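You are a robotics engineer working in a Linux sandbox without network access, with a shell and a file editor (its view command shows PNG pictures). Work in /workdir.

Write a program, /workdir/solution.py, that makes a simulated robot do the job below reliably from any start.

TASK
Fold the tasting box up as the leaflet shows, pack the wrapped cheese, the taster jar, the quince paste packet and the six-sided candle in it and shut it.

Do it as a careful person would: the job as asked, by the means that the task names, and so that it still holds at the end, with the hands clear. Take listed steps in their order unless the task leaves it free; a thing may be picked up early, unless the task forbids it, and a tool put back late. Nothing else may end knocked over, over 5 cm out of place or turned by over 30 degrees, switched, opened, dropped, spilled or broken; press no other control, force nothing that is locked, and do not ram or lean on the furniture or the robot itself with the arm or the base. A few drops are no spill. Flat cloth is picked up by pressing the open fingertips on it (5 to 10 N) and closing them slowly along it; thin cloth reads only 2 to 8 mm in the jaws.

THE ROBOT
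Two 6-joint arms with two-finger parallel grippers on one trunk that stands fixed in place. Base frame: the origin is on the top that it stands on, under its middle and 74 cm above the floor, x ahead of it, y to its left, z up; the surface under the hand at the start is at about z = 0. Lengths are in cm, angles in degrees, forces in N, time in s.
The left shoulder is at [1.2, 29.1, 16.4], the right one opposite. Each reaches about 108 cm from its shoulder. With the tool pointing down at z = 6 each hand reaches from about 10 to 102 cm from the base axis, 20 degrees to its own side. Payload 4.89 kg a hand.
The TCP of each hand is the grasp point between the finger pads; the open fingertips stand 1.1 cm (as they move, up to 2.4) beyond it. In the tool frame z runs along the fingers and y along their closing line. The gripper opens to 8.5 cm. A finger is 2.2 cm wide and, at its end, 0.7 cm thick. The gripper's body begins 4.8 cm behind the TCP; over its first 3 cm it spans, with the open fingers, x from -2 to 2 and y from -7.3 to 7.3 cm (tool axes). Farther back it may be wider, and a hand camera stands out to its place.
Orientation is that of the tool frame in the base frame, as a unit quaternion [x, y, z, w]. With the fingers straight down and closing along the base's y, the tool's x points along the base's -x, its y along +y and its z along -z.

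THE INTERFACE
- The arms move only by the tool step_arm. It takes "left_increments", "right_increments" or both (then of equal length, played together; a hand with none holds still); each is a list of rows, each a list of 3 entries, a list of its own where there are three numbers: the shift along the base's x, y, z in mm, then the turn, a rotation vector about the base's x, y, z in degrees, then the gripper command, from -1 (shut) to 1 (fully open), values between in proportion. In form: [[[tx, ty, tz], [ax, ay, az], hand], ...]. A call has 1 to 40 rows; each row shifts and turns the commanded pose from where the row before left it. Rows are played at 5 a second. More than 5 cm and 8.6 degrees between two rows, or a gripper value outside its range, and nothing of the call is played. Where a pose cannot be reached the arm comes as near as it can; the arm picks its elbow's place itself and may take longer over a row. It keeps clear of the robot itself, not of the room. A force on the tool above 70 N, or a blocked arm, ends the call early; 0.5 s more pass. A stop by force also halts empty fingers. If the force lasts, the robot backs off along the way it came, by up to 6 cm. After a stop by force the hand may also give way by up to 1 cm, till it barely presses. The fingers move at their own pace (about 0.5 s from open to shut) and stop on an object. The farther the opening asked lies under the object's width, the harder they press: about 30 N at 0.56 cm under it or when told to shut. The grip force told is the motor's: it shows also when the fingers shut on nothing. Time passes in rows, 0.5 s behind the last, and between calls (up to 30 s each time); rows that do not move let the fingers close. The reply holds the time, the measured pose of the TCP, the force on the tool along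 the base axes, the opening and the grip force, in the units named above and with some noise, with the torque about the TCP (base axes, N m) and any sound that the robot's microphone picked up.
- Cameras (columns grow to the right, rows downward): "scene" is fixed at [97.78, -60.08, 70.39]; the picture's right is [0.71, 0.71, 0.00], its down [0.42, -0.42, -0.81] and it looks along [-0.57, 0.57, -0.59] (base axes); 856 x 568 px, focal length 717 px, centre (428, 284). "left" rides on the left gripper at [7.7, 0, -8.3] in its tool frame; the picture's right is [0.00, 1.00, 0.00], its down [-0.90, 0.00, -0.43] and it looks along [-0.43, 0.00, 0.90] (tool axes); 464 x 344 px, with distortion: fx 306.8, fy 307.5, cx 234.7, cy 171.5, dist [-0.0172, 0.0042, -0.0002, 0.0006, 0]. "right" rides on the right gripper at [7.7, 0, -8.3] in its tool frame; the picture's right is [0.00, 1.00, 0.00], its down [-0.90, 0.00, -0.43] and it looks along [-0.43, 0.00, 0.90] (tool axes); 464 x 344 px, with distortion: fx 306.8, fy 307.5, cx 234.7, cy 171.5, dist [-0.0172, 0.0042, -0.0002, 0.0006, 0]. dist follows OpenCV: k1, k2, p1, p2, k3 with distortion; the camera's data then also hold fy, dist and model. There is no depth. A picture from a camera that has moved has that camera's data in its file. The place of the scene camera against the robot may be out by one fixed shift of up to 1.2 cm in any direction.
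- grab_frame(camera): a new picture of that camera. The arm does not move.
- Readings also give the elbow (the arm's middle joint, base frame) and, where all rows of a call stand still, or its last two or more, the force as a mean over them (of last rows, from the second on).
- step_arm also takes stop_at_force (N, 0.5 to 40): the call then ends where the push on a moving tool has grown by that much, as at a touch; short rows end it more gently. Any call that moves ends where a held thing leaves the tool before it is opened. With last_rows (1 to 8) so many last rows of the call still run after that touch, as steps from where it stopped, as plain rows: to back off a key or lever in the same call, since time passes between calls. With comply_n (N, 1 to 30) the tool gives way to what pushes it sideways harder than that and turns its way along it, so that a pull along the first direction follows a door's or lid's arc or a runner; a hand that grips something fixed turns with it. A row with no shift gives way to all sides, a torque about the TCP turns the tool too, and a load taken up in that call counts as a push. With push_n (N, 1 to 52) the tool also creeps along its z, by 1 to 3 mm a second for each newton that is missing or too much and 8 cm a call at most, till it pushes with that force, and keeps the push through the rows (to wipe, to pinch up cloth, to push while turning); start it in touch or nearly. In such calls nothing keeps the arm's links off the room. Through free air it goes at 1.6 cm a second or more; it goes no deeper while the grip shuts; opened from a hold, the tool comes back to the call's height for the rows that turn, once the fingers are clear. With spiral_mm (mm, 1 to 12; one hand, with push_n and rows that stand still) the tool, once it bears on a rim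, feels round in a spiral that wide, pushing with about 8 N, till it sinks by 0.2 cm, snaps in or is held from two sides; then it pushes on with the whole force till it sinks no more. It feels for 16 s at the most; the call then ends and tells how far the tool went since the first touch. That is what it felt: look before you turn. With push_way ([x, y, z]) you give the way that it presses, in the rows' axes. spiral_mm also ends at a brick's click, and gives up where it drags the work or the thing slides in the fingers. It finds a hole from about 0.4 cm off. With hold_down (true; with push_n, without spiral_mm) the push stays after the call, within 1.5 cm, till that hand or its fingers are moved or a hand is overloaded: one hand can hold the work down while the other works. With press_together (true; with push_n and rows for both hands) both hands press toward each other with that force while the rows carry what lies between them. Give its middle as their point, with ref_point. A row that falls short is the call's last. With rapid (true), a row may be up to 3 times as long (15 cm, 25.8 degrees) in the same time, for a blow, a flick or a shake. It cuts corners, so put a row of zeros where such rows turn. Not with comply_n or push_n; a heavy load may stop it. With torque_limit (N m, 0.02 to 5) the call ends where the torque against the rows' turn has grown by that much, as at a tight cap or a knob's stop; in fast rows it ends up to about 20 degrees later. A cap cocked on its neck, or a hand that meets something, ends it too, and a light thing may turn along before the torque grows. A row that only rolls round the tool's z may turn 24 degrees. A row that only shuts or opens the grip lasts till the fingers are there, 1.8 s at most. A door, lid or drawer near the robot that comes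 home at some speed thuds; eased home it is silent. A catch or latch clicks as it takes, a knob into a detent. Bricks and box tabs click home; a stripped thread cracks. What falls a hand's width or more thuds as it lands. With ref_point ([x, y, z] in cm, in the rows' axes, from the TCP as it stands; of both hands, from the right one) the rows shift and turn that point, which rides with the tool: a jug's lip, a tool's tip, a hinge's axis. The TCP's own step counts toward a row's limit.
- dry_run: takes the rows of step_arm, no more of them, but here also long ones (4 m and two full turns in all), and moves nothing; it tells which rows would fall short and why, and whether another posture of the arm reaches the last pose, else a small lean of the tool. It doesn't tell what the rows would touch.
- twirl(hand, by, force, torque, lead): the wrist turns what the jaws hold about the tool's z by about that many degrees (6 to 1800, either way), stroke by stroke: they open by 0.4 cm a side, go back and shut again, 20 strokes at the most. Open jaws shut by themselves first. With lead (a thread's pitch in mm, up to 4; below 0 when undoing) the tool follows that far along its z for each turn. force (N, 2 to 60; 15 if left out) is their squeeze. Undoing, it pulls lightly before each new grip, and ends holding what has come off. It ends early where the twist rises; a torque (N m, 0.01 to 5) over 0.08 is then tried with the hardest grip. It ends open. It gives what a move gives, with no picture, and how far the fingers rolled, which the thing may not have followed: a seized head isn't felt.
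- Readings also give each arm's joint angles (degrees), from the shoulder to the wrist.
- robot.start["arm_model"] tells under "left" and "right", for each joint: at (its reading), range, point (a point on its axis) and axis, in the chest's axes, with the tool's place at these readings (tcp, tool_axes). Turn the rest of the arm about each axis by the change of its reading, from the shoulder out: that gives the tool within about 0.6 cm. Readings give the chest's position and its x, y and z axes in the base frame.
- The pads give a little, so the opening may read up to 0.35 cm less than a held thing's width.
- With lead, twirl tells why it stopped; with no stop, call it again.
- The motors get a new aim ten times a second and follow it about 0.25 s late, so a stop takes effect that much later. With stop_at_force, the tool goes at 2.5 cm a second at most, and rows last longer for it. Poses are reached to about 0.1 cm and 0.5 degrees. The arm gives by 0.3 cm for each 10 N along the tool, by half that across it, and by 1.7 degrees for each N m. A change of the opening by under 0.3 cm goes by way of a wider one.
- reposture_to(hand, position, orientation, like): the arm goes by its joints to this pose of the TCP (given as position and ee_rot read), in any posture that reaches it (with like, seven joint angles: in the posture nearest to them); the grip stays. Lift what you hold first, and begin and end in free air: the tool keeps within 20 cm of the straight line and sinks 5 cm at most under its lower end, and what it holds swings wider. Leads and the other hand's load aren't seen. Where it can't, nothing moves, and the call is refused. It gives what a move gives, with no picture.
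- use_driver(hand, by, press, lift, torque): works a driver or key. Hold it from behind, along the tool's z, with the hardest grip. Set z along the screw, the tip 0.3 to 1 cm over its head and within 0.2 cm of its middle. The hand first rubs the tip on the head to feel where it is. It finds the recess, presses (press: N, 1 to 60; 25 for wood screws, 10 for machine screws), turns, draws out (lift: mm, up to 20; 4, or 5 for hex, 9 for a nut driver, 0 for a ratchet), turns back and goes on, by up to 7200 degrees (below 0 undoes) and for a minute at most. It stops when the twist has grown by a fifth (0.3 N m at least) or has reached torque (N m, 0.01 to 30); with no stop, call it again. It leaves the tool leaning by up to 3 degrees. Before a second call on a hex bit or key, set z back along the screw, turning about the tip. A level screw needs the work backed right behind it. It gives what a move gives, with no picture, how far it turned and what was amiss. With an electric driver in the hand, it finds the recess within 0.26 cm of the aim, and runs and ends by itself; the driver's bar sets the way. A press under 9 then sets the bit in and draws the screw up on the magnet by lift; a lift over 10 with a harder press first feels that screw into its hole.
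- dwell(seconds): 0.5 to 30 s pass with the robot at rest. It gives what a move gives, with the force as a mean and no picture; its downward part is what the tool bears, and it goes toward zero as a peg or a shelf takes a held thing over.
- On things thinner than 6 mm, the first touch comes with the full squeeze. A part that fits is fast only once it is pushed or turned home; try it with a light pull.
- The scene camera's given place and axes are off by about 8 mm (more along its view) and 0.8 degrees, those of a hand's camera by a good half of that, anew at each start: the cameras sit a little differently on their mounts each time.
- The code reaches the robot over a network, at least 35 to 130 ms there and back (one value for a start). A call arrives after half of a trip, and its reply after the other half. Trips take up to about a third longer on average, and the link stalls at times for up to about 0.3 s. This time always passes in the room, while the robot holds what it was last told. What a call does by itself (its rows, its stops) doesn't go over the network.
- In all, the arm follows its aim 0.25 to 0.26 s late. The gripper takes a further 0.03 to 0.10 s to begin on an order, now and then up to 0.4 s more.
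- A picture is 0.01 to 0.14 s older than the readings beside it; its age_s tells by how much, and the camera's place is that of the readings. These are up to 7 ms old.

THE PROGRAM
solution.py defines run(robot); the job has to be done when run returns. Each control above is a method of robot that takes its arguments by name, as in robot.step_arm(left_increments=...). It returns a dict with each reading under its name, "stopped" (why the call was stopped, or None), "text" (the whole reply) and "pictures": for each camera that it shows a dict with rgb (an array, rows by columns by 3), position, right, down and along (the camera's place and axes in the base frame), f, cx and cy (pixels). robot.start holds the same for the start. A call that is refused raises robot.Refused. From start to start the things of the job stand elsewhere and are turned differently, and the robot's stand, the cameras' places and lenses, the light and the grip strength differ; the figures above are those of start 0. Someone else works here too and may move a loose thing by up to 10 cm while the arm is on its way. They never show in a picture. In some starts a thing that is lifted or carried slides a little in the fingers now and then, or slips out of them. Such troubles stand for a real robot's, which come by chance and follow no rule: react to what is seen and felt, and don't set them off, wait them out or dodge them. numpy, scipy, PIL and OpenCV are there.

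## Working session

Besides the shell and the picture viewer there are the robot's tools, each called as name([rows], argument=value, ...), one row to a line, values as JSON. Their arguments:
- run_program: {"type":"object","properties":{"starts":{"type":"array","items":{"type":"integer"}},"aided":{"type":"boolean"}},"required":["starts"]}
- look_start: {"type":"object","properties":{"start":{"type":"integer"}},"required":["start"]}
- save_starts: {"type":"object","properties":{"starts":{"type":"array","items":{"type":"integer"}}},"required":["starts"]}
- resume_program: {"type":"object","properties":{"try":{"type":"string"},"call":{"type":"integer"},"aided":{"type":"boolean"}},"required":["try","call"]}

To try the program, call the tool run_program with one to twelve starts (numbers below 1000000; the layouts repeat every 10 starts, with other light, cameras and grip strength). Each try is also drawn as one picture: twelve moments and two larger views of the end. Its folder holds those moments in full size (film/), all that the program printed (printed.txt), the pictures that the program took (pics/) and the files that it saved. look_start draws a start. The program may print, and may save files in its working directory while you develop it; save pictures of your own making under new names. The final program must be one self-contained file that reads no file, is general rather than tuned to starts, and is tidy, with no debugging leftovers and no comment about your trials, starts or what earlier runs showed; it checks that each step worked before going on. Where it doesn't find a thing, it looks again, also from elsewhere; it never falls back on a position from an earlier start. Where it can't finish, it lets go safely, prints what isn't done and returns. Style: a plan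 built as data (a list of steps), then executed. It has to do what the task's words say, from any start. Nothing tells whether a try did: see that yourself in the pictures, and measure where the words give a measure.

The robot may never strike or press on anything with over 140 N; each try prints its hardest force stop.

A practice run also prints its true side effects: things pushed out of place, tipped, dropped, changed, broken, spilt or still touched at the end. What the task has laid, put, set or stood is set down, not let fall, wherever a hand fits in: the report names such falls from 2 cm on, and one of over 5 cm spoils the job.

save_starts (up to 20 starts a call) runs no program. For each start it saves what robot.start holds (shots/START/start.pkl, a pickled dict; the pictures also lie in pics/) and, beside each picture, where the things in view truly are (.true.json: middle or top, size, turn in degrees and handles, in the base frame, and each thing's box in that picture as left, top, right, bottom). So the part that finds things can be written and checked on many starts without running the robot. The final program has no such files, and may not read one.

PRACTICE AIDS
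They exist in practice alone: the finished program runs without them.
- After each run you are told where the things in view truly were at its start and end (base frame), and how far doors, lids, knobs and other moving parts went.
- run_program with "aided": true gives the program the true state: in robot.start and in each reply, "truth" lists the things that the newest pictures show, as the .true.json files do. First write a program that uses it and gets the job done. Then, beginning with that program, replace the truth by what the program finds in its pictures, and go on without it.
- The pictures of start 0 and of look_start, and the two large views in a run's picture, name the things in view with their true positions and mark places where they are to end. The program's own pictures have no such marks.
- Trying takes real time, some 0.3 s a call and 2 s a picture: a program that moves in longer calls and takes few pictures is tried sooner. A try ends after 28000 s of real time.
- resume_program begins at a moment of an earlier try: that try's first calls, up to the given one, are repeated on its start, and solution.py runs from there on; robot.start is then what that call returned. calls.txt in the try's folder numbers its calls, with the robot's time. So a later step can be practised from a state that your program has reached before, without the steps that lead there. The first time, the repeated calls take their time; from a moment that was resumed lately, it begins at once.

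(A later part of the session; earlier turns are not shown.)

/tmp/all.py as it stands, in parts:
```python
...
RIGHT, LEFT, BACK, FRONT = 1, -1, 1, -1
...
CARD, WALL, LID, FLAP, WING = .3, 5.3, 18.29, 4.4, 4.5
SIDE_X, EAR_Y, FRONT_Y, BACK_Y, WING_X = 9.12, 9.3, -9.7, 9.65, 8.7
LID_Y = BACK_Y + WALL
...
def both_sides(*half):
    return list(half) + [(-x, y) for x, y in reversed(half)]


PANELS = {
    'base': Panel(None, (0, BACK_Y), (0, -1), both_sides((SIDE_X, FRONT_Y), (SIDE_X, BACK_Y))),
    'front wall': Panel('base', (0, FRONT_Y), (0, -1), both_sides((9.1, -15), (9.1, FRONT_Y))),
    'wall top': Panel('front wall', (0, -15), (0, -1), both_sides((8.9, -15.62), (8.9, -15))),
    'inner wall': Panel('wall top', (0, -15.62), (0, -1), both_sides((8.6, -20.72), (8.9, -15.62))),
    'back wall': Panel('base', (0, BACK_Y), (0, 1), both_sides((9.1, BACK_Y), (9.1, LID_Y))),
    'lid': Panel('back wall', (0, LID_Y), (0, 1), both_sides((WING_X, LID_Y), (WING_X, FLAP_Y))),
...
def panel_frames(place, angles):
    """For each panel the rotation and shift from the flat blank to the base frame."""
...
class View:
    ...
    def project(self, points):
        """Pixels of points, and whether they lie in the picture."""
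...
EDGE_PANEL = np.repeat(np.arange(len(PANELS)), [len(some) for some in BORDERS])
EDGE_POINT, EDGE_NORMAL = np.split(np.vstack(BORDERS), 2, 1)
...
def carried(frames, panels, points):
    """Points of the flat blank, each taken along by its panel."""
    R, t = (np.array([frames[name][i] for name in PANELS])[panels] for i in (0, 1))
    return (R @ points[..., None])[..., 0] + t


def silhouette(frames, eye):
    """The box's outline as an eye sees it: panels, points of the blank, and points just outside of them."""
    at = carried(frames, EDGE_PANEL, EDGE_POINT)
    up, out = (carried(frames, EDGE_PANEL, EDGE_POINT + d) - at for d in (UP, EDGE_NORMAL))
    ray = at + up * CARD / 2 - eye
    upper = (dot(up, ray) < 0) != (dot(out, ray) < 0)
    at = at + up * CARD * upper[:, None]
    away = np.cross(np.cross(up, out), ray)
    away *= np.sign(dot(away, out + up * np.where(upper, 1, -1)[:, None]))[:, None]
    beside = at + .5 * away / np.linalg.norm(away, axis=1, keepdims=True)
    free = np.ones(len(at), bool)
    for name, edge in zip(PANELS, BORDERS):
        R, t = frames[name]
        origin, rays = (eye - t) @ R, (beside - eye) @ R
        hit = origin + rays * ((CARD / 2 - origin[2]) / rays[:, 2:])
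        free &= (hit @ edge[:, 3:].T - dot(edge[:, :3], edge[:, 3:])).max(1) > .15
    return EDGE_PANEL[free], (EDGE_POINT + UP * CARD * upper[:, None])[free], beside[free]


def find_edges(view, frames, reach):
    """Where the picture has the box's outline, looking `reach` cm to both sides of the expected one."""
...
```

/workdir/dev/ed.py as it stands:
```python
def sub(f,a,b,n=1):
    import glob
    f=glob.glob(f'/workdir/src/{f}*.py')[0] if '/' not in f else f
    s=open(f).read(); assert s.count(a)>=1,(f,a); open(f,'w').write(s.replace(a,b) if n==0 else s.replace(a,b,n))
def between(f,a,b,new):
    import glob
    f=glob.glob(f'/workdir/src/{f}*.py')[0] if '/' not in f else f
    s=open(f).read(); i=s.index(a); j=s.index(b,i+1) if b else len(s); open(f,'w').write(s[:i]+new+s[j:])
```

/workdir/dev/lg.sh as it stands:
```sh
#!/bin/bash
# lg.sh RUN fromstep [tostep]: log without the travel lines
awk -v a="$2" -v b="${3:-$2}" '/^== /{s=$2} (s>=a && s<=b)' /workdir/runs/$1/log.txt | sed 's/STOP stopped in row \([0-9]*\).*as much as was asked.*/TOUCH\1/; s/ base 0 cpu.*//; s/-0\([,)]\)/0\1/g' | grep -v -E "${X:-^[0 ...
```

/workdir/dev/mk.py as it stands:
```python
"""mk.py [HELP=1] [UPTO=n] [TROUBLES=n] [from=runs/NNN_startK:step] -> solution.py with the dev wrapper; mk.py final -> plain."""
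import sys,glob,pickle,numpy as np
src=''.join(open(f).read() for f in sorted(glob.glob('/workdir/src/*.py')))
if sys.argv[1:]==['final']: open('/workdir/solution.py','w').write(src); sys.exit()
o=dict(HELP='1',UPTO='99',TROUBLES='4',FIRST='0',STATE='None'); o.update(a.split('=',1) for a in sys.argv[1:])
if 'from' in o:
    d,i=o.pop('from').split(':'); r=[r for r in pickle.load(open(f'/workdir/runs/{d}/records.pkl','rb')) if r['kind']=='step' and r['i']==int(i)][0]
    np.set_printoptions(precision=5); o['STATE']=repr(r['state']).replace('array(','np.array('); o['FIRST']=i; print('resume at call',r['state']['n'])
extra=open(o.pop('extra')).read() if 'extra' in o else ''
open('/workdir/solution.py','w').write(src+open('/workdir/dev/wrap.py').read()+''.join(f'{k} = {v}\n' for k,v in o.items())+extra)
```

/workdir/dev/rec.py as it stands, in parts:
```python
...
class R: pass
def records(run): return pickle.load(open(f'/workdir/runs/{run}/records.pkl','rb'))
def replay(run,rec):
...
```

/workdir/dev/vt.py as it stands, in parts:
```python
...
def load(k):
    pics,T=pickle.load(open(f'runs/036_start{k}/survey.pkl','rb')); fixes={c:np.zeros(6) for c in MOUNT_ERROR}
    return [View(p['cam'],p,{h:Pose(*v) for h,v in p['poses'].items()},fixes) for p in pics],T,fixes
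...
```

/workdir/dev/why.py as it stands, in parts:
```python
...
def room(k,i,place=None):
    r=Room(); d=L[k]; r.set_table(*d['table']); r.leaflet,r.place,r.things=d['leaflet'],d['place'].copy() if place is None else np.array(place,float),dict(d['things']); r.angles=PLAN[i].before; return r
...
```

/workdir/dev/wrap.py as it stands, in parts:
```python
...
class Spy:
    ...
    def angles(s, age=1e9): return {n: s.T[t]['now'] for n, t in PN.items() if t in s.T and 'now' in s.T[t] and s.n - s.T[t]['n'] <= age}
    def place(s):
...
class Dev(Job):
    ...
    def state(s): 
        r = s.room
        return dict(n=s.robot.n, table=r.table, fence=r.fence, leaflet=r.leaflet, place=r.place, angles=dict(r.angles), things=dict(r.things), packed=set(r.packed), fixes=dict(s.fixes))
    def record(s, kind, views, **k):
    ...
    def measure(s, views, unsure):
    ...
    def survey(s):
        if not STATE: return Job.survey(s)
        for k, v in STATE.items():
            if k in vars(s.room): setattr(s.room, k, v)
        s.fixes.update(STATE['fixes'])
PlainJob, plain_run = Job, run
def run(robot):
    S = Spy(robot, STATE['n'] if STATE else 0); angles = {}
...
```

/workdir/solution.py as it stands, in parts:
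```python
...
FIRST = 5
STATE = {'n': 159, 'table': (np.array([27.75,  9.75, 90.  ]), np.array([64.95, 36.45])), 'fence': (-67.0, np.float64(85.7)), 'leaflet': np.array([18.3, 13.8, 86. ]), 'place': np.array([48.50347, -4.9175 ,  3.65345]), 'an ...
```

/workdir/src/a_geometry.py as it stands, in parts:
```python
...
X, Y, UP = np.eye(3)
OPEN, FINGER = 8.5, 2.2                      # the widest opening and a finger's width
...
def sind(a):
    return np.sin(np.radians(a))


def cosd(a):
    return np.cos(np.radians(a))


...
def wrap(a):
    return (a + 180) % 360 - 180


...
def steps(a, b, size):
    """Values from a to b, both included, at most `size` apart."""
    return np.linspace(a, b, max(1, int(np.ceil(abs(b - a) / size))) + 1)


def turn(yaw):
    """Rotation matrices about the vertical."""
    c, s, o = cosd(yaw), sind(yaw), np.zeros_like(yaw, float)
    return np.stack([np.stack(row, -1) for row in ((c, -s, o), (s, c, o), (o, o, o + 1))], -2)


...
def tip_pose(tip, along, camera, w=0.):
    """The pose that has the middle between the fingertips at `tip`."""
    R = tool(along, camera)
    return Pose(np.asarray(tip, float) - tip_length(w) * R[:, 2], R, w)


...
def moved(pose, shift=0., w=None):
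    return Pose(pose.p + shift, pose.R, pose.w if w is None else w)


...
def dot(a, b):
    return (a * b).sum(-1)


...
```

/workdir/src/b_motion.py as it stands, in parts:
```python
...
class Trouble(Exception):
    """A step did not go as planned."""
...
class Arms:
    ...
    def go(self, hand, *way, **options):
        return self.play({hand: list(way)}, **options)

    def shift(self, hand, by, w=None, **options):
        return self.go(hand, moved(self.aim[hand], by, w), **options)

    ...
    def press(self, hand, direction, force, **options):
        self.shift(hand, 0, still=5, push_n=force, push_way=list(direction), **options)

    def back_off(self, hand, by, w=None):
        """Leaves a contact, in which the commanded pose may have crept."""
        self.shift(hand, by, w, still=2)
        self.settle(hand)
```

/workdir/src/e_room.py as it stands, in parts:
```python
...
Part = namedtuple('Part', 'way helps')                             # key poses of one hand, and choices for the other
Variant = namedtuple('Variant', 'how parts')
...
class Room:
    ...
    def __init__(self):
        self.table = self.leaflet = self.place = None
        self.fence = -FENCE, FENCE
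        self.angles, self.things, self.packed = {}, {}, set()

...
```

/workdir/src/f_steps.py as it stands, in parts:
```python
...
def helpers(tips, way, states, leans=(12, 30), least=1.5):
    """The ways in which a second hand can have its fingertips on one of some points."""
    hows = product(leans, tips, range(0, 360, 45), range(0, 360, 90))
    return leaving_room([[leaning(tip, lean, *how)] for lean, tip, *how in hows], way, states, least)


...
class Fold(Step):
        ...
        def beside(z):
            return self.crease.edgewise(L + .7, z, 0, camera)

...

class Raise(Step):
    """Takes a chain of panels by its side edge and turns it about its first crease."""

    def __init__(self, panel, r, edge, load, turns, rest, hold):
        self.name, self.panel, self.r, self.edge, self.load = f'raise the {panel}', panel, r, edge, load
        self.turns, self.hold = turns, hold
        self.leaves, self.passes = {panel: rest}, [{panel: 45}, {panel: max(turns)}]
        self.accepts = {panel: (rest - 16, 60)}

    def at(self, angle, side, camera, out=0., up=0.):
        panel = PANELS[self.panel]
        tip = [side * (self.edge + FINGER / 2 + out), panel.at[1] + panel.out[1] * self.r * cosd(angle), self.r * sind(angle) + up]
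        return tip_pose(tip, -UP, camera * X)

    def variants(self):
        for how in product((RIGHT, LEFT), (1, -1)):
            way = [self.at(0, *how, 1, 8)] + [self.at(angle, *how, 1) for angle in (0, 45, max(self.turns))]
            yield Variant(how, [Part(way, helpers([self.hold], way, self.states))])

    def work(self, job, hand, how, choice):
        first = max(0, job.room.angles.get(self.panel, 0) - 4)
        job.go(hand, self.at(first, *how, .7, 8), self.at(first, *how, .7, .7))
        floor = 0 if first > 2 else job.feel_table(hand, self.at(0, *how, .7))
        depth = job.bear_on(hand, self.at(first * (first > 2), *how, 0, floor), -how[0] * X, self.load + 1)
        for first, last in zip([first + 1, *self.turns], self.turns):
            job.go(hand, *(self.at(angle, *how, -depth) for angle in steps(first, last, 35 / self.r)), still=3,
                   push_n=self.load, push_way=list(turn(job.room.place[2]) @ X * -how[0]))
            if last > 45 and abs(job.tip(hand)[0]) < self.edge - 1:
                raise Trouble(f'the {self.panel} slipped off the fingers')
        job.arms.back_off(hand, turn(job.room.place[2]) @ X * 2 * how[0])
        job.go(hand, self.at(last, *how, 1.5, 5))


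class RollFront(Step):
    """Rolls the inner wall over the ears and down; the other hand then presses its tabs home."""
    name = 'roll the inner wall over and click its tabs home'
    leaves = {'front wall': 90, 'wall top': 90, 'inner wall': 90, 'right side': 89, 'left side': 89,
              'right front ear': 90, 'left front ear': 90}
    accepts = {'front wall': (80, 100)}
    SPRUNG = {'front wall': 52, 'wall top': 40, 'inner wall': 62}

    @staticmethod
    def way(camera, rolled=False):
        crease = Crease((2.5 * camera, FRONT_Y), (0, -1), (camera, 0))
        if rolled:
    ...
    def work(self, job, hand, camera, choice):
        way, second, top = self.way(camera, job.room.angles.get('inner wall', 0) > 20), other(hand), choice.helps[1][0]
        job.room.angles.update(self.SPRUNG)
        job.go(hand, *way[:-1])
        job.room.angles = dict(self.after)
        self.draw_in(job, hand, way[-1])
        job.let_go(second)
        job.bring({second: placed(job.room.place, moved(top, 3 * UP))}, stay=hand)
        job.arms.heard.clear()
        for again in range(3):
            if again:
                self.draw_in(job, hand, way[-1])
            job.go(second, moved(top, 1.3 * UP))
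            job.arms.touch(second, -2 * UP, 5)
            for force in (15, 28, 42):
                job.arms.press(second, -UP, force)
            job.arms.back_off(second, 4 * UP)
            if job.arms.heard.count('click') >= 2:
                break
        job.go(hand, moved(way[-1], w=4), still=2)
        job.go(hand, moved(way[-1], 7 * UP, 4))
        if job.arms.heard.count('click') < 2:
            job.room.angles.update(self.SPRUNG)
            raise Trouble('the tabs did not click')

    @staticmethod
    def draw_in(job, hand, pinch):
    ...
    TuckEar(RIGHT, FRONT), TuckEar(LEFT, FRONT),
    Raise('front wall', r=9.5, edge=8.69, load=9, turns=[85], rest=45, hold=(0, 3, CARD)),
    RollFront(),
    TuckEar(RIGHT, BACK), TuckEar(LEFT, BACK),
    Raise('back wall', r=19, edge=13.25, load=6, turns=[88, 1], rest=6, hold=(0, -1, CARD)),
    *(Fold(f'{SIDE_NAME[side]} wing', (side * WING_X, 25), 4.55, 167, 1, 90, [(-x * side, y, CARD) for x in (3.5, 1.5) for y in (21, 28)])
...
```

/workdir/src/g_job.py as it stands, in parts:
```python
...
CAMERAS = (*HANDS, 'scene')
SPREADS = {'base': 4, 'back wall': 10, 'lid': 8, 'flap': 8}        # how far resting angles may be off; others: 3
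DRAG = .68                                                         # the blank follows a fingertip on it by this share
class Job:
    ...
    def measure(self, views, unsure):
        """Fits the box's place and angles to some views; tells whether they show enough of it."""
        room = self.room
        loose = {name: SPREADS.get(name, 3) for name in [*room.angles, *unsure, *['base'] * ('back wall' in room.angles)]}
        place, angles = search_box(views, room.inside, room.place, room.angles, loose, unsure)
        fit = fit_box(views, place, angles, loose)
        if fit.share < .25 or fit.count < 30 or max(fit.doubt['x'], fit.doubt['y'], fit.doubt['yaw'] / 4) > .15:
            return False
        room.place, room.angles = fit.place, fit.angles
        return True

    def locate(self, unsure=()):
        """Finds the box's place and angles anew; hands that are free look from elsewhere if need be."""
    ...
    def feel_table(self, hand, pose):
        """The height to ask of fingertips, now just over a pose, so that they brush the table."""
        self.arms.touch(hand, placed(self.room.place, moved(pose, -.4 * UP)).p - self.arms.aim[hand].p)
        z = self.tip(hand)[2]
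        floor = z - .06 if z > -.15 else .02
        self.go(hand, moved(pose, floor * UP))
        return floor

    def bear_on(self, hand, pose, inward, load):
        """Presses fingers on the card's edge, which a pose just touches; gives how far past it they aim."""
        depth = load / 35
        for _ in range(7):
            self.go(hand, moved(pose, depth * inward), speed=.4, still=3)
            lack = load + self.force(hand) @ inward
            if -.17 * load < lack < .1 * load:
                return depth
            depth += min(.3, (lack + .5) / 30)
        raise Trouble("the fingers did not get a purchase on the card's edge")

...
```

```bash
cd /workdir && cat dev/rec.py && python3 dev/rec.py 044_start5 12
```

```text
"""Replays recorded looks: rec.py RUN idx... draws the fit (red) and the truth (green) into v/a.png."""
import sys,pickle,glob,time,os,json
os.environ['OMP_NUM_THREADS']=os.environ['OPENBLAS_NUM_THREADS']='1'
exec(compile(''.join(open(f).read() for f in sorted(glob.glob('/workdir/src/*.py'))),'/tmp/all.py','exec'))
np.set_printoptions(precision=2,suppress=True,linewidth=200)
TN = {'cheese': 'wrapped cheese', 'jar': 'taster jar', 'quince paste': 'quince paste packet', 'candle': 'six-sided candle'}
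class R: pass
def records(run): return pickle.load(open(f'/workdir/runs/{run}/records.pkl','rb'))
def replay(run,rec):
    files=[f for f in sorted(glob.glob(f'/workdir/runs/{run}/pics/*.png'),key=lambda f:int(os.path.basename(f).split('_')[0])) if not os.path.basename(f).startswith('000_')]
    r=R(); r.start=pickle.load(open('/workdir/shots/0/start.pkl','rb')); j=Job(r); j.fixes.update(rec['state']['fixes'])
    for k,v in rec['state'].items():
        if k in vars(j.room): setattr(j.room,k,v.copy() if hasattr(v,'copy') else v)
    V=[]
    for i,cam,poses in rec['views']:
        f=files[i]; assert cam in f,(f,cam); p=json.load(open(f[:-3]+'json')); p['rgb']=cv2.imread(f)[...,::-1]
        V.append(View(cam,p,{h:Pose(*v) for h,v in poses.items()},j.fixes))
    return j,V
def draw(v,models,size=(464,344)):
    I=v.rgb[...,::-1].astype('u1').copy(); c=None
    for place,angles,col in models:
        F=panel_frames(place,angles)
        for n,p in PANELS.items():
            P=np.column_stack([p.outline,np.full(len(p.outline),.15)])@F[n][0].T+F[n][1]; px,ok=v.project(P)
            if ok.any(): cv2.polylines(I,[(px*16).astype('i4')],True,col,1,cv2.LINE_AA,4)
        c=v.project(put(place,[[0,3,0]]))[0][0]
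    if I.shape[1]>size[0]:
        x,y=(np.clip(c-np.array(size)/2,0,np.array(I.shape[1::-1])-size)).astype(int) if c is not None else (0,0); I=I[y:y+size[1],x:x+size[0]]
    return I
def sheet(L,n=3):
    L=L+[L[0]*0]*(-len(L)%n); cv2.imwrite('/workdir/v/a.png',np.vstack([np.hstack(L[i:i+n]) for i in range(0,len(L),n)]))
if __name__=='__main__':
    run=sys.argv[1]; recs=records(run); L=[]
    for i in map(int,sys.argv[2:]):
        rec=recs[i]; j,V=replay(run,rec); P,A=rec['true']
        if rec['kind']=='measure': print(i,j.measure(V,rec['unsure']),j.room.place-P,{n:(round(a),round(A.get(n,999))) for n,a in j.room.angles.items()})
        L+=[draw(v,[(P,A,(0,255,0))]*('T' in os.environ)+[(j.room.place,j.room.angles,(0,0,255))]*('N' not in os.environ)) for v in V]
    sheet(L)Traceback (most recent call last):
  File "/workdir/dev/rec.py", line 35, in <module>
    rec=recs[i]; j,V=replay(run,rec); P,A=rec['true']
                     ~~~~~~^^^^^^^^^
  File "/workdir/dev/rec.py", line 16, in replay
    f=files[i]; assert cam in f,(f,cam); p=json.load(open(f[:-3]+'json')); p['rgb']=cv2.imread(f)[...,::-1]
                       ^^^^^^^^
AssertionError: ('/workdir/runs/044_start5/pics/272_scene.png', 'left')
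```

```bash
cd /workdir && python3 - <<'EOF'
exec(open('dev/ed.py').read())
sub('dev/rec.py',"    r=R(); r.start","    files=files[-1-max(v[0] for r in records(run) for v in r['views']):]\n    r=R(); r.start")
sub('dev/rec.py',"def records(run)","import functools\n@functools.cache\ndef records(run)")
EOF
T=1 N=1 python3 dev/rec.py 044_start5 12 && python3 -c "
import cv2
i=cv2.imread('v/a.png'); cv2.imwrite('v/a.png',cv2.resize(i[:,:928],None,fx=1.6,fy=1.6,interpolation=cv2.INTER_CUBIC))"
```

```text
12 True [-0.15 -0.21 -0.18] {'right side': (90, 91), 'right back ear': (82, 84), 'right front ear': (83, 90), 'left side': (88, 90), 'left back ear': (-39, -42), 'left front ear': (84, 90), 'front wall': (91, 90), 'wall top': (89, 92), 'inner wall': (90, 87)}
```

View /workdir/v/a.png

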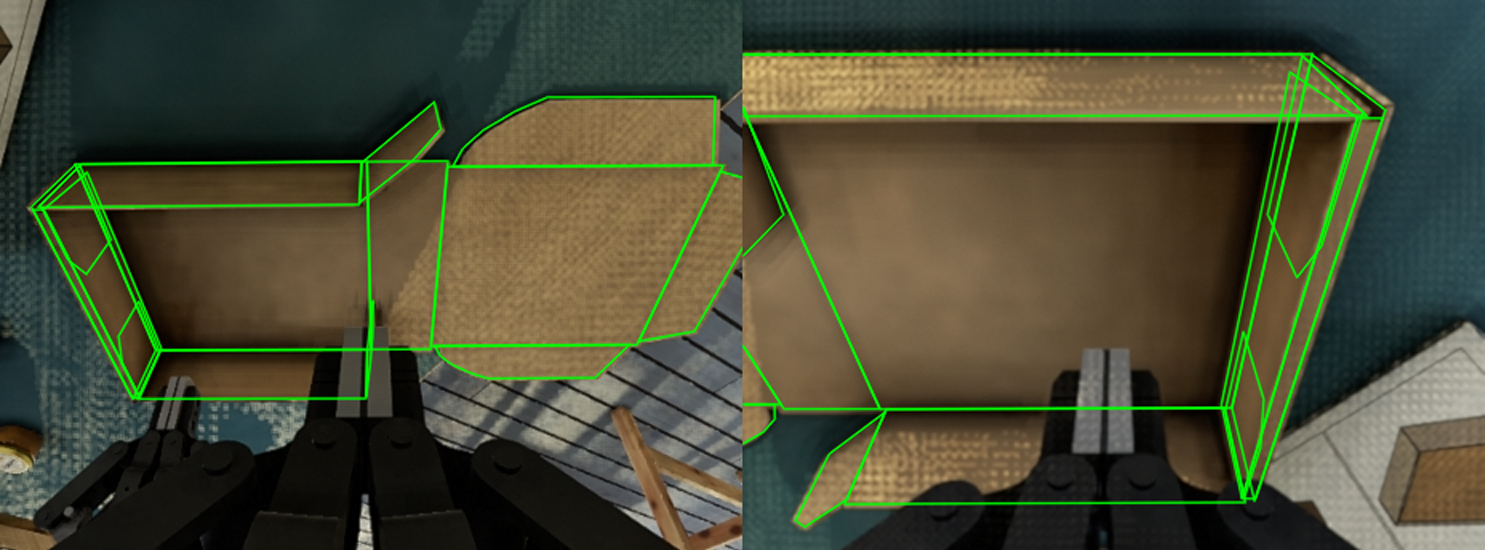

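```bash
cd /workdir && cat > dev/bias.py <<'EOF'
import sys; sys.argv,args=sys.argv[:1],sys.argv[1:]; __name__='x'
exec(open('/workdir/dev/rec.py').read())
from collections import defaultdict
D=defaultdict(list)
for run in args:
  for rec in records(run):
    if rec['kind']!='measure': continue
    j,V=replay(run,rec); P,A=rec['true']; F=panel_frames(P,A)
    for v in V:
        if v.camera=='scene': continue
        (pan,pts,pix,nor,sc),n=find_edges(v,F,.5)
        m=dot(pix-v.project(carried(F,pan,pts))[0],nor)/sc
        for a,p,e in zip(pan,pts,m):
            k=np.argmin(np.linalg.norm(EDGE_POINT[:,:2]-p[:2],axis=1)+9*(EDGE_PANEL!=a)); name=list(PANELS)[a]
            D[name,tuple(np.round(EDGE_NORMAL[k,:2]).astype(int).tolist()),'up' if p[2]>0 else 'lo',int(round(A.get(name,0)/45))*45].append(e)
for k in sorted(D):
    if len(D[k])>40 and abs(np.median(D[k]))>.07: print(k,len(D[k]),'%.2f +-%.2f'%(np.median(D[k]),np.std(D[k])))
EOF
python3 dev/bias.py 044_start5 042_start6 042_start5; grep -E '"(name|size|pivot|centre)"' -A0 shots/5/pics/*scene.true.json | head -0; python3 - <<'EOF'
import pickle,numpy as np
r=[r for r in pickle.load(open('runs/044_start5/records.pkl','rb'))][3]
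for k,v in r['T'].items():
    if 'box' in k: print(k,v.get('size'),v.get('pivot'),v.get('centre'))
print(r['true'][0])
EOF
```

```text
('back wall', (1, 0), 'up', 0) 155 0.08 +-0.07
('base', (-1, 0), 'lo', 0) 698 0.14 +-0.16
('base', (-1, 0), 'up', 0) 162 0.14 +-0.07
('base', (1, 0), 'up', 0) 92 0.21 +-0.09
('front wall', (-1, 0), 'lo', 45) 119 0.24 +-0.07
('front wall', (-1, 0), 'up', 0) 67 0.18 +-0.06
('front wall', (1, 0), 'lo', 90) 48 0.17 +-0.09
('front wall', (1, 0), 'up', 0) 65 0.18 +-0.07
('inner wall', (0, -1), 'lo', 0) 230 0.08 +-0.05
('inner wall', (0, -1), 'up', 0) 569 0.11 +-0.05
('inner wall', (0, 1), 'lo', 45) 160 0.11 +-0.05
('inner wall', (0, 1), 'up', 90) 78 0.53 +-0.03
('inner wall', (1, 0), 'lo', 0) 78 -0.07 +-0.11
('left back ear', (1, 0), 'lo', -45) 189 -0.14 +-0.09
('left back ear', (1, 0), 'up', -45) 136 -0.15 +-0.09
('left front ear', (-1, 0), 'lo', 90) 102 0.34 +-0.15
('left front ear', (-1, 0), 'up', -45) 51 0.09 +-0.07
('left front ear', (0, -1), 'up', 0) 47 0.13 +-0.06
('left front ear', (0, 1), 'lo', 90) 90 0.19 +-0.18
('left front ear', (1, 0), 'lo', -45) 71 -0.08 +-0.14
('left wing', (-1, -1), 'lo', 0) 58 -0.22 +-0.08
('left wing', (-1, 0), 'lo', 0) 55 -0.20 +-0.06
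('left wing', (0, 1), 'up', 0) 51 0.09 +-0.07
('right back ear', (-1, 0), 'lo', -45) 57 -0.10 +-0.09
('right back ear', (-1, 0), 'up', -45) 64 -0.10 +-0.08
('right back ear', (0, -1), 'up', -45) 54 -0.14 +-0.06
('right back ear', (1, 0), 'up', -45) 54 -0.10 +-0.07
('right front ear', (0, 1), 'lo', 90) 105 0.15 +-0.17
('right front ear', (1, 0), 'lo', 90) 102 0.49 +-0.09
('right side', (0, -1), 'lo', 90) 117 0.15 +-0.15
('right side', (0, 1), 'up', 90) 86 -0.10 +-0.17
('right side', (1, 0), 'lo', 0) 75 -0.11 +-0.08
('right side', (1, 0), 'lo', 90) 614 0.08 +-0.09
('right wing', (1, -1), 'lo', 0) 76 -0.18 +-0.08
('right wing', (1, 0), 'lo', 0) 50 -0.13 +-0.07
('wall top', (0, -1), 'lo', 45) 71 0.09 +-0.06
tasting box [18.3, 19.3, 0.3] None [48.5, -4.9, 0.2]
tasting box inside [15.6, 15.6] None None
tasting box right side None [57.6, -4.4, 0.2] [57.6, -4.4, 2.8]
tasting box left side None [39.3, -5.5, 0.2] [39.3, -5.5, 2.8]
tasting box back wall None [47.9, 4.7, 0.2] [47.7, 7.4, 0.2]
tasting box right back ear None [57.0, 4.9, 2.9] [58.9, 7.2, 2.8]
tasting box left back ear None [38.8, 3.8, 2.9] [36.7, 5.9, 2.8]
tasting box right front ear None [58.1, -13.7, 2.9] [55.2, -13.9, 2.8]
tasting box left front ear None [39.9, -14.8, 2.9] [42.8, -14.6, 2.8]
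tasting box front wall None [49.0, -14.6, 0.2] [49.0, -14.6, 2.8]
tasting box wall top None [49.0, -14.6, 5.5] [49.0, -14.3, 5.4]
tasting box inner wall None [49.0, -13.9, 5.4] [49.0, -13.9, 2.8]
tasting box lid None [47.6, 10.0, 0.2] [47.0, 19.2, 0.2]
tasting box right lid wing None [55.7, 19.7, 0.2] [57.8, 20.1, 0.2]
[48.45941636 -4.93001705  3.34588758]
```

```bash
cd /workdir && cat > /tmp/p.py <<'EOF'
exec(open('dev/ed.py').read())
sub('c_',"both_sides((SIDE_X, FRONT_Y), (SIDE_X, BACK_Y))","both_sides((9.26, -9.8), (9.26, BACK_Y))")
sub('c_',"both_sides((9.1, -15), (9.1, FRONT_Y))","both_sides((9.26, -15), (9.26, FRONT_Y))")
sub('c_',"both_sides((9.1, BACK_Y), (9.1, LID_Y))","both_sides((9.16, BACK_Y), (9.16, LID_Y))")
sub('c_',"both_sides((8.6, -20.72), (8.9, -15.62))","both_sides((8.6, -20.8), (8.9, -15.62))")
sub('d_',"""    beside = at + .5 * away / np.linalg.norm(away, axis=1, keepdims=True)
""","""    away /= np.linalg.norm(away, axis=1, keepdims=True)
""")
sub('d_',"(beside - eye) @ R","(at + .2 * away - eye) @ R")
sub('d_',".max(1) > .15\n",".max(1) > .12\n")
sub('d_',"[free], beside[free]","[free], (at + away / 2)[free]")
sub('e_',"self.angles, self.things, self.packed = {}, {}, set()","self.angles, self.things, self.packed, self.locked = {}, {}, set(), set()")
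sub('g_',"""        loose = {name: SPREADS.get(name, 3) for name in [*room.angles, *unsure, *['base'] * ('back wall' in room.angles)]}
""","""        loose = {name: SPREADS.get(name, 3) for name in [*room.angles, *unsure] if name in unsure or name not in room.locked}
""")
sub('g_',"SPREADS = {'base': 4, 'back wall'","SPREADS = {'base': 4, 'back wall'")
sub('f_',"""            raise Trouble('the tabs did not click')
""","""            raise Trouble('the tabs did not click')
        job.room.locked = set(self.leaves)
""")
sub('f_',"""'right side': 89, 'left side': 89,""","""'right side': 90, 'left side': 90,""")
sub('dev/wrap.py',"packed=set(r.packed),","packed=set(r.packed), locked=set(r.locked),")
sub('g_',"for name in [*room.angles, *unsure] if name in unsure","for name in [*room.angles, *unsure, *['base'] * ('back wall' in room.angles)]\n                 if name in unsure")
between('f_','class Raise(Step):','class RollFront(Step):','''class Raise(Step):
    """Takes a chain of panels by its side edge and turns it about its first crease, first a little and then upright."""

    def __init__(self, panel, r, edge, load, rest, hold, lay_back=False):
        self.name, self.panel, self.r, self.edge, self.load = f'raise the {panel}', panel, r, edge, load
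        self.hold, self.lay_back = hold, lay_back
        self.leaves, self.passes = {panel: rest}, [{panel: 45}, {panel: 87}]
        self.accepts = {panel: (-5, 20) if lay_back else (25, 60)}

    def at(self, angle, side, camera, out=0., up=0.):
        panel = PANELS[self.panel]
        tip = [side * (self.edge + FINGER / 2 + out), panel.at[1] + panel.out[1] * self.r * cosd(angle), self.r * sind(angle) + up]
        return tip_pose(tip, -UP, camera * X)

    def variants(self):
        for how in product((RIGHT, LEFT), (1, -1)):
            way = [self.at(0, *how, 1, 8)] + [self.at(angle, *how, 1) for angle in (0, 45, 87)]
            way += [self.at(angle, *how, -5) for angle in (0, 70) if self.lay_back]
            yield Variant(how, [Part(way, helpers([self.hold], way, self.states))])

    def lift(self, job, hand, how, first, last, up):
        """Bears on the edge, `up` over the arc, and takes it along; tells whether the edge stayed on the fingers."""
        inward = turn(job.room.place[2]) @ X * -how[0]
        job.go(hand, self.at(first, *how, -.1, up), speed=.4)
        job.arms.press(hand, inward, self.load)
        job.go(hand, *(self.at(angle, *how, -.1, up) for angle in steps(first, last, 35 / self.r)), still=3,
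               push_n=self.load, push_way=list(inward))
        slipped = self.edge + FINGER / 2 - abs(job.tip(hand)[0])
        job.arms.back_off(hand, -inward * (slipped + 1.2))
        return slipped < 1

    def work(self, job, hand, how, choice):
        first = job.room.angles.get(self.panel, 0)
        job.go(hand, self.at(first, *how, .8, 8), self.at(first, *how, .8, .7))
        if first < 6:
            self.lift(job, hand, how, 0, 32, job.feel_table(hand, self.at(0, *how, .8)))
            first = 10
        job.go(hand, self.at(first, *how, 1.2), self.at(first, *how, .8, -1.3))
        if not self.lift(job, hand, how, first, 87, -1.3):
            raise Trouble(f'the {self.panel} slipped off the fingers')
        if self.lay_back:
            job.go(hand, self.at(75, *how, 1.2), *(self.at(angle, *how, -5, CARD) for angle in steps(70, 0, 5)), still=5)
        job.arms.shift(hand, 6 * UP)


''')
sub('f_',"load=9, turns=[85], rest=45,","load=9, rest=39,")
sub('f_',"load=6, turns=[88, 1], rest=6, hold=(0, -1, CARD)","load=6, rest=6, hold=(0, -1, CARD), lay_back=True")
sub('g_',"floor = z - .06 if z > -.15 else .02","floor = z - .06 if z > -.15 else -.3")
EOF
python3 /tmp/p.py; cat > dev/err.py <<'EOF'
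import sys; sys.argv,args=sys.argv[:1],sys.argv[1:]; __name__='x'
exec(open('/workdir/dev/rec.py').read())
from multiprocessing import Pool
def f(a):
    run,i=a; rec=records(run)[i]; j,V=replay(run,rec); P,A=rec['true']
    if A.get('inner wall',0)>80 and A.get('wall top',0)>85: j.room.locked=set(RollFront.leaves); j.room.angles.update(RollFront.leaves)
    ok=j.measure(V,rec['unsure']); e=j.room.place-P; e[2]=wrap(e[2])
    return run,i,ok,e,{n:(round(a),round(A[n])) for n,a in j.room.angles.items() if n in A and abs(a-A[n])>4}
L=[(run,i) for run in args for i,r in enumerate(records(run)) if r['kind']=='measure']
R_=Pool(4).map(f,L); E=np.array([r[3] for r in R_ if r[2]])
for r in R_:
    if not r[2] or np.abs(r[3]*[1,1,.3]).max()>.15 or r[4]: print(*r)
print(len(E),'median abs',np.median(np.abs(E),0),'mean',np.median(E,0))
EOF
python3 dev/err.py 044_start5 042_start6 | cut -c1-200; nproc
```

```text
2Traceback (most recent call last):
  File "/workdir/dev/err.py", line 10, in <module>
    R_=Pool(4).map(f,L); E=np.array([r[3] for r in R_ if r[2]])
    return self._map_async(func, iterable, mapstar, chunksize).get()
           ~~~~~~~~~~~~~~~~~~~~~~~~~~~~~~~~~~~~~~~~~~~~~~~~~~~~~~~^^
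    raise self._value
    put(task)
    ~~~^^^^^^
    self._send_bytes(_ForkingPickler.dumps(obj))
                     ~~~~~~~~~~~~~~~~~~~~~^^^^^
    cls(buf, protocol).dump(obj)
    ~~~~~~~~~~~~~~~~~~~~~~~^^^^^
_pickle.PicklingError: Can't pickle <function f at 0x7f73b1793880>: import of module 'x' failed
```

```bash
cd /workdir && cat > /tmp/p.py <<'EOF'
exec(open('dev/ed.py').read())
between('g_','        z = self.tip(hand)[2]\n        floor =','    def bear_on','''        floor = self.tip(hand)[2] - .06
        if floor < -.2:
            self.go(hand, pose, still=3)
            floor = -self.tip(hand)[2]
        self.go(hand, moved(pose, floor * UP))
        return floor

''')
sub('dev/err.py',"R_=Pool(4).map(f,L)","R_=list(map(f,L))")
EOF
python3 /tmp/p.py; python3 dev/err.py 044_start5 042_start6 | cut -c1-200; python3 dev/mk.py from=044_start5:8 UPTO=19
```

```text
044_start5 7 True [-0.02 -0.19 -0.03] {}
044_start5 9 True [-0.03 -0.21  0.07] {}
044_start5 10 True [ 0.06 -0.06  0.24] {'right back ear': (78, 84)}
044_start5 19 True [ 0.08 -0.17  0.03] {}
044_start5 20 True [ 0.02 -0.19  0.23] {}
042_start6 13 True [ 0.15 -0.    0.05] {}
042_start6 26 True [ 0.07 -0.01  0.04] {'right side': (91, 85)}
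042_start6 30 True [-0.36 -3.76 -0.13] {'right front ear': (92, 88), 'left back ear': (-37, -42), 'left front ear': (92, 88), 'front wall': (97, 51), 'wall top': (89, 56), 'inner wall': (90, 38)}
042_start6 33 True [-0.1  -0.61 -0.1 ] {'right back ear': (-37, -42), 'left back ear': (-37, -42), 'front wall': (57, 51), 'wall top': (90, 44), 'inner wall': (90, 64)}
40 median abs [0.05 0.03 0.13] mean [ 0.01 -0.03 -0.1 ]
resume at call 259
```

```bash
cd /workdir && python3 - <<'EOF'
exec(open('dev/ed.py').read())
sub('dev/wrap.py',"        s.fixes.update(STATE['fixes'])\n","        s.fixes.update(STATE['fixes'])\n        if FIRST > 5: s.room.locked = set(RollFront.leaves); s.room.angles.update(RollFront.leaves)\n")
EOF
python3 dev/mk.py from=044_start5:8 UPTO=19; sed -i 's/len(D\[k\])>40/len(D[k])>15/' dev/bias.py; python3 dev/bias.py 044_start5 | grep -E "front|top|inner|base"
```

```text
resume at call 259
('base', (-1, 0), 'lo', 0) 224 -0.13 +-0.19
('base', (1, 0), 'lo', 0) 215 -0.11 +-0.07
('wall top', (0, 1), 'up', 90) 25 0.12 +-0.02
```

resume_program(try="044_start5", call=259, aided=true)

```text
start 5: the program ran to its end; ended at 564 s after 66 calls; force stops 0; side effects: none; picture: runs/045_start5/film.png
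truly, at the start (base frame, cm): tasting box middle [48.5, -5.1, 0.2], turned 3.0 degrees; wrapped cheese middle [56.2, -30.7, 1.4], turned 122.0 degrees; tasting box inside top [48.5, -4.9, 0.3], turned 3.0 degrees; taster jar middle [33.1, -33.2, 1.6], turned -99.0 degrees; quince paste packet middle [25.3, -18.0, 1.2], turned -149.0 degrees; six-sided candle middle [61.3, 30.1, 1.3], turned 149.0 degrees; tasting box right front ear middle [61.0, -16.6, 0.2], turned to -0.0 degrees (shut 90.0, open 0.0); tasting box inner wall middle [49.6, -23.3, 0.2], turned to -0.0 degrees (shut 90.0, open 0.0); tasting box wall top middle [49.4, -20.4, 0.2], turned to -0.0 degrees (shut 90.0, open 0.0); tasting box front wall middle [49.2, -17.4, 0.2], turned to -0.0 degrees (shut 90.0, open 0.0); tasting box right lid wing middle [57.8, 20.0, 0.2], turned to 0.0 degrees (shut 90.0, open 0.0); tasting box lid middle [47.1, 19.0, 0.2], turned to 0.0 degrees (shut 90.0, open 0.0); tasting box right back ear middle [59.6, 7.8, 0.2], turned to 0.0 degrees (shut 90.0, open 0.0); tasting box back wall middle [47.8, 7.2, 0.2], turned to -0.0 degrees (shut 90.0, open 0.0); tasting box right side middle [60.3, -4.4, 0.2], turned to 0.0 degrees (shut 90.0, open 0.0); tasting box lid flap middle [46.4, 30.3, 0.2], turned to 0.0 degrees (shut 90.0, open 0.0)
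truly, at the end (base frame, cm): tasting box middle [44.2, 1.4, 0.2], turned -56.0 degrees; wrapped cheese middle [56.2, -30.7, 1.4], turned 122.0 degrees; tasting box inside top [44.3, 1.5, 0.3], turned -56.0 degrees; taster jar middle [33.1, -33.2, 1.6], turned -99.0 degrees; quince paste packet middle [25.3, -18.0, 1.2], turned -149.0 degrees; six-sided candle middle [56.6, -48.0, 1.3], turned 87.0 degrees; tasting box wall top middle [36.4, -3.9, 5.4], turned to 91.8 degrees (shut 90.0, open 0.0); tasting box inner wall middle [36.7, -3.6, 2.8], turned to 87.4 degrees (shut 90.0, open 0.0); tasting box left side middle [39.0, 9.0, 2.8], turned to 89.4 degrees (shut 90.0, open 0.0); tasting box front wall middle [36.1, -4.0, 2.8], turned to 89.5 degrees (shut 90.0, open 0.0); tasting box right side middle [49.3, -6.2, 2.8], turned to 90.3 degrees (shut 90.0, open 0.0); tasting box left front ear middle [32.9, 1.3, 2.8], turned to 89.6 degrees (shut 90.0, open 0.0); tasting box right front ear middle [39.9, -9.0, 2.8], turned to 89.6 degrees (shut 90.0, open 0.0); tasting box left back ear middle [48.7, 12.1, 2.8], turned to 82.1 degrees (shut 90.0, open 0.0); tasting box right back ear middle [55.6, 1.7, 2.8], turned to 84.4 degrees (shut 90.0, open 0.0); tasting box back wall middle [54.3, 8.3, 0.3], turned to 2.2 degrees (shut 90.0, open 0.0)
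truly, parts that move: tasting box right front ear turns from 90 (shut) to 0 (open) degrees: -0 at the start, -0 to 97.6 on the way, 89.6 at the end; tasting box inner wall turns from 90 (shut) to 0 (open) degrees: -0 at the start, -0 to 109.2 on the way, 87.4 at the end; tasting box wall top turns from 90 (shut) to 0 (open) degrees: -0 at the start, -0 to 97.8 on the way, 91.8 at the end; tasting box front wall turns from 90 (shut) to 0 (open) degrees: -0 at the start, -0 to 90.7 on the way, 89.5 at the end; tasting box right lid wing turns from 90 (shut) to 0 (open) degrees: 0 at the start, -0.1 to 4.5 on the way, 1.1 at the end; tasting box lid turns from 90 (shut) to 0 (open) degrees: 0 at the start, -2.1 to 13.5 on the way, -2 at the end; tasting box right back ear turns from 90 (shut) to 0 (open) degrees: 0 at the start, -42 to 155.2 on the way, 84.4 at the end; tasting box back wall turns from 90 (shut) to 0 (open) degrees: -0 at the start, -1 to 23.2 on the way, 2.2 at the end
raise the back wall: the back wall slipped off the fingers
raise the back wall: the back wall slipped off the fingers
left 11 clock 563.2
```

```bash
cd /workdir && X='^[0-9]+ [0-9]+s (travel).*\| *$' bash dev/lg.sh 045_start5 8 8 | sed 's/cheese=.*//' | cut -c1-170
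```

```text
== 8 raise the back wall at call 259
   CHOICE right (1, 1) 1.6 cpu 0
260 457s travel<bring R16 tip(15.59,28.36,20.03) w0.01 F(0,0,1) | fw=90 wt=92 iw=87 rs=91 rbe=84 rfe=90 ls=91 lbe=82 lfe=90 at=(44.3,1.2,-56.6) 
   SEE#1 True err (-0.04,-0.23,0.51) 
265 462s hold_down<start L4 tip(0.13,-1.09,1.66) w0.00 F(0,0,0) |   
266 464s touch<hold_down L13 tip(0.12,-1.09,0.51) w0.00 F(0,0,2) |  TOUCH8
267 466s press<hold_down L6 tip(0.12,-1.10,0.43) w0.00 F(-2,0,47) |   
   SEE#2 True err (0.12,-0.07,0.31)  base 1 cpu 0.1
271 468s work lF(-2,-1,46) R8 tip(15.14,28.75,1.51) w0.01 F(0,-1,0) | at=(44.3,1.2,-56.5)  
272 471s touch<feel_table lF(-2,-1,47) R10 tip(15.14,28.73,-0.32) w0.01 F(0,0,-1) |   
273 472s feel_table<work lF(-3,-1,47) R4 tip(15.12,28.71,0.05) w0.01 F(0,0,-1) |   
274 473s feel_table<work lF(-2,-1,47) R2 tip(15.12,28.71,0.05) w0.01 F(0,0,-1) |   
275 475s lift<work lF(-1,0,47) R4 tip(14.34,28.79,0.09) w0.01 F(2,1,0) |   
276 476s press<lift lF(-2,-1,47) R6 tip(14.31,28.79,0.09) w0.01 F(5,-1,1) |   
277 481s lift<work lF(-3,-1,47) R22 tip(14.18,25.81,10.07) w0.01 F(4,1,0) | bw=20 lid=14 rw=4 rbe=85 ls=90 lbe=83 at=(44.2,1.3,-56.4)  
278 483s back_off<lift lF(-2,0,47) R3 tip(15.46,25.81,10.17) w0.01 F(0,1,-1) | bw=2 lid=-1 rw=1 rbe=84 lbe=82  
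279 484s work lF(-3,0,47) R5 tip(15.30,28.51,1.91) w0.01 F(1,0,0) |   
280 486s lift<work lF(-3,-1,47) R4 tip(14.38,28.41,1.99) w0.01 F(1,1,0) |   
281 488s press<lift lF(-4,0,47) R6 tip(13.07,28.45,1.89) w0.01 F(0,0,-1) |   
282 496s lift<work lF(-4,0,48) R40 tip(5.11,12.50,17.44) w0.01 F(0,1,0) | at=(44.3,1.3,-56.5)  
283 498s lift<work lF(-3,0,47) R6 tip(4.09,10.73,17.61) w0.01 F(-1,-1,1) |   
284 500s back_off<lift lF(-2,-1,48) R6 tip(15.65,10.80,17.58) w0.01 F(1,1,1) | at=(44.3,1.2,-56.5)  
   RETREAT <run_path>.Trouble: the back wall slipped off the fingers
285 501s retreat<retreat lF(-2,0,48) R2 tip(15.65,10.80,17.57) w0.01 F(0,0,0) |   
286 502s back_off<retreat lF(-3,-1,47) R5 tip(15.68,10.85,23.58) w0.01 F(-1,1,0) | at=(44.3,1.2,-56.4)  
287 504s back_off<let_go L5 tip(-0.07,-1.36,5.50) w0.00 F(-1,0,0) | lid=-2 at=(44.2,1.3,-56.1) leaflet=(18.3,14.0,13.3,87.0)  
   SEE#3 True err (0.04,-0.09,-0.18)  base 1 cpu 0.1
   CHOICE right (1, -1) 1.6 cpu 0
   SEE#4 True err (0.07,-0.10,-0.23)  base 1 cpu 0.2
298 518s hold_down<start L4 tip(0.18,-1.00,1.70) w0.00 F(0,0,0) |   
299 521s touch<hold_down L13 tip(0.13,-0.99,0.51) w0.00 F(0,0,1) |  TOUCH8
300 522s press<hold_down L6 tip(0.13,-1.00,0.45) w0.00 F(-2,0,47) | at=(44.2,1.3,-56.3)  
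   SEE#5 True err (0.07,-0.16,0.04) 
304 525s work lF(-2,-1,48) R9 tip(15.30,28.62,0.67) w0.01 F(0,0,1) |   
305 527s touch<feel_table lF(-1,-1,47) R6 tip(15.32,28.59,-0.33) w0.01 F(0,1,0) |   
306 528s feel_table<work lF(-2,-1,47) R4 tip(15.31,28.61,0.04) w0.01 F(1,0,0) |   
307 530s feel_table<work lF(-1,-1,48) R2 tip(15.31,28.61,0.05) w0.01 F(0,0,1) |   
308 531s lift<work lF(-1,-1,47) R4 tip(14.36,28.58,-0.01) w0.01 F(0,0,0) |   
309 533s press<lift lF(-2,0,47) R6 tip(14.36,28.64,0.06) w0.01 F(6,1,-1) | at=(44.2,1.3,-56.1)  
310 538s lift<work lF(-3,-1,48) R22 tip(14.29,25.60,10.02) w0.01 F(6,0,-3) | bw=23 lid=12 rs=90 rw=3 rbe=85 ls=89 at=(44.2,1.3,-55.7)  
311 539s back_off<lift lF(-3,0,47) R3 tip(15.68,25.54,10.11) w0.01 F(0,0,0) | bw=2 lid=-2 rw=1 rbe=84 at=(44.2,1.4,-55.7)  
312 540s work lF(-3,-1,48) R5 tip(15.61,28.14,1.93) w0.01 F(0,0,-1) | at=(44.2,1.3,-55.7)  
313 542s lift<work lF(-3,0,49) R4 tip(14.81,28.21,1.97) w0.01 F(0,0,0) |   
314 544s press<lift lF(-3,2,48) R6 tip(13.44,28.23,2.00) w0.01 F(0,0,1) |   
315 552s lift<work lF(-2,0,46) R40 tip(5.32,12.40,17.48) w0.01 F(0,0,0) |   
316 554s lift<work lF(-3,-1,48) R6 tip(4.27,10.54,17.66) w0.01 F(1,0,1) |   
317 556s back_off<lift lF(-3,1,48) R6 tip(15.84,10.41,17.67) w0.01 F(1,0,0) |   
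   RETREAT <run_path>.Trouble: the back wall slipped off the fingers
318 557s retreat<retreat lF(-3,0,48) R2 tip(15.83,10.42,17.67) w0.01 F(0,0,0) |   
319 558s back_off<retreat lF(-4,0,48) R5 tip(15.94,10.48,23.65) w0.01 F(0,0,0) |   
320 560s back_off<let_go L5 tip(-0.17,-1.22,5.51) w0.00 F(0,0,0) | at=(44.2,1.4,-55.8)  
   SEE#6 True err (0.06,-0.05,-0.05)  base 1 cpu 0.2
LEFT 11
```

```bash
cd /workdir && cat > /tmp/p.py <<'EOF'
exec(open('dev/ed.py').read())
between('f_','    def lift(self, job, hand, how, first','class RollFront(Step):','''    def lift(self, job, hand, how):
        """Bears on the edge and takes it upright; tells whether it stayed on the fingers."""
        first, inward = job.room.angles.get(self.panel, 0), turn(job.room.place[2]) @ X * -how[0]
        first *= first > 6
        job.go(hand, self.at(first, *how, .8, 8), self.at(first, *how, .8, .7))
        up = max(-2, .3 - self.r * sind(first)) if first else job.feel_table(hand, self.at(0, *how, .8))
        job.go(hand, self.at(first, *how, .8, up), self.at(first, *how, -.1, up), speed=.5)
        job.arms.press(hand, inward, self.load)
        for last in (first + 87) / 2, 87:
            job.go(hand, *(self.at(angle, *how, -.1, up) for angle in steps(first, last, 40 / self.r)), still=1 + 3 * (last == 87),
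                   push_n=self.load, push_way=list(inward))
            first, slip = last, self.edge + FINGER / 2 - abs(job.tip(hand)[0])
            if slip > 1:
                break
        job.arms.back_off(hand, -inward * (slip + 1.2))
        return slip < 1

    def work(self, job, hand, how, choice):
        for _ in range(3):
            if self.lift(job, hand, how):
                break
            job.locate(self.accepts)
        else:
            raise Trouble(f'the {self.panel} slips off the fingers')
        if self.lay_back:
            job.go(hand, self.at(75, *how, 1.2), *(self.at(angle, *how, -5, CARD) for angle in steps(70, 0, 5)), still=5)
        job.arms.shift(hand, 6 * UP)


''')
sub('f_','turns it about its first crease, first a little and then upright."""','turns it upright about its first crease."""')
sub('c_',"both_sides((9.26, -9.8), (9.26, BACK_Y))","both_sides((9.16, -9.8), (9.16, BACK_Y))")
EOF
python3 /tmp/p.py; python3 dev/mk.py from=044_start5:8 UPTO=19
```

```text
resume at call 259
```

resume_program(try="044_start5", call=259, aided=true)

```text
start 5: the program ran to its end; ended at 900 s after 251 calls; force stops 0; side effects: none; picture: runs/046_start5/film.png
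truly, at the start (base frame, cm): tasting box middle [48.5, -5.1, 0.2], turned 3.0 degrees; wrapped cheese middle [56.2, -30.7, 1.4], turned 122.0 degrees; tasting box inside top [48.5, -4.9, 0.3], turned 3.0 degrees; taster jar middle [33.1, -33.2, 1.6], turned -99.0 degrees; quince paste packet middle [25.3, -18.0, 1.2], turned -149.0 degrees; six-sided candle middle [61.3, 30.1, 1.3], turned 149.0 degrees; tasting box right front ear middle [61.0, -16.6, 0.2], turned to -0.0 degrees (shut 90.0, open 0.0); tasting box inner wall middle [49.6, -23.3, 0.2], turned to -0.0 degrees (shut 90.0, open 0.0); tasting box wall top middle [49.4, -20.4, 0.2], turned to -0.0 degrees (shut 90.0, open 0.0); tasting box front wall middle [49.2, -17.4, 0.2], turned to -0.0 degrees (shut 90.0, open 0.0); tasting box right lid wing middle [57.8, 20.0, 0.2], turned to 0.0 degrees (shut 90.0, open 0.0); tasting box lid middle [47.1, 19.0, 0.2], turned to 0.0 degrees (shut 90.0, open 0.0); tasting box right back ear middle [59.6, 7.8, 0.2], turned to 0.0 degrees (shut 90.0, open 0.0); tasting box back wall middle [47.8, 7.2, 0.2], turned to -0.0 degrees (shut 90.0, open 0.0); tasting box right side middle [60.3, -4.4, 0.2], turned to 0.0 degrees (shut 90.0, open 0.0); tasting box lid flap middle [46.4, 30.3, 0.2], turned to 0.0 degrees (shut 90.0, open 0.0)
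truly, at the end (base frame, cm): tasting box middle [41.8, -18.4, 0.2], turned -31.0 degrees; wrapped cheese middle [42.7, -23.3, 1.7], turned 134.0 degrees; tasting box inside top [41.9, -18.3, 0.3], turned -31.0 degrees; taster jar middle [46.9, -17.2, 1.9], turned -56.0 degrees; quince paste packet middle [40.7, -13.3, 1.5], turned -76.0 degrees; six-sided candle middle [36.7, -19.5, 1.6], turned 162.0 degrees; tasting box left lid wing middle [47.0, 6.9, 3.1], turned to 89.5 degrees (shut 90.0, open 0.0); tasting box left back ear middle [41.5, -6.9, 2.8], turned to 82.2 degrees (shut 90.0, open 0.0); tasting box lid middle [54.3, 2.2, 1.0], turned to -2.6 degrees (shut 90.0, open 0.0); tasting box lid flap middle [59.7, 11.0, 3.3], turned to 54.0 degrees (shut 90.0, open 0.0); tasting box back wall middle [48.2, -7.9, 0.4], turned to 5.1 degrees (shut 90.0, open 0.0); tasting box right lid wing middle [61.8, -2.1, 3.1], turned to 92.3 degrees (shut 90.0, open 0.0); tasting box right back ear middle [52.2, -13.5, 2.8], turned to 84.4 degrees (shut 90.0, open 0.0); tasting box left side middle [34.0, -13.7, 2.8], turned to 89.3 degrees (shut 90.0, open 0.0); leaflet middle [18.3, 14.0, 13.3], turned 87.0 degrees; tasting box right side middle [49.7, -23.2, 2.8], turned to 89.4 degrees (shut 90.0, open 0.0)
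truly, parts that move: tasting box right front ear turns from 90 (shut) to 0 (open) degrees: -0 at the start, -0 to 89.6 on the way, 89.6 at the end; tasting box inner wall turns from 90 (shut) to 0 (open) degrees: -0 at the start, -0 to 87.9 on the way, 87.9 at the end; tasting box wall top turns from 90 (shut) to 0 (open) degrees: -0 at the start, -0 to 91.9 on the way, 91.4 at the end; tasting box front wall turns from 90 (shut) to 0 (open) degrees: -0 at the start, -0 to 89.5 on the way, 89.5 at the end; tasting box right lid wing turns from 90 (shut) to 0 (open) degrees: 0 at the start, -0.5 to 167.5 on the way, 92.3 at the end; tasting box lid turns from 90 (shut) to 0 (open) degrees: 0 at the start, -3.8 to 14.1 on the way, -2.6 at the end; tasting box right back ear turns from 90 (shut) to 0 (open) degrees: 0 at the start, 0 to 86.1 on the way, 84.4 at the end; tasting box back wall turns from 90 (shut) to 0 (open) degrees: -0 at the start, -0 to 40.4 on the way, 5.1 at the end
lift the lid: it did not stay
lift the lid: it did not stay
left 3 clock 899.8
```

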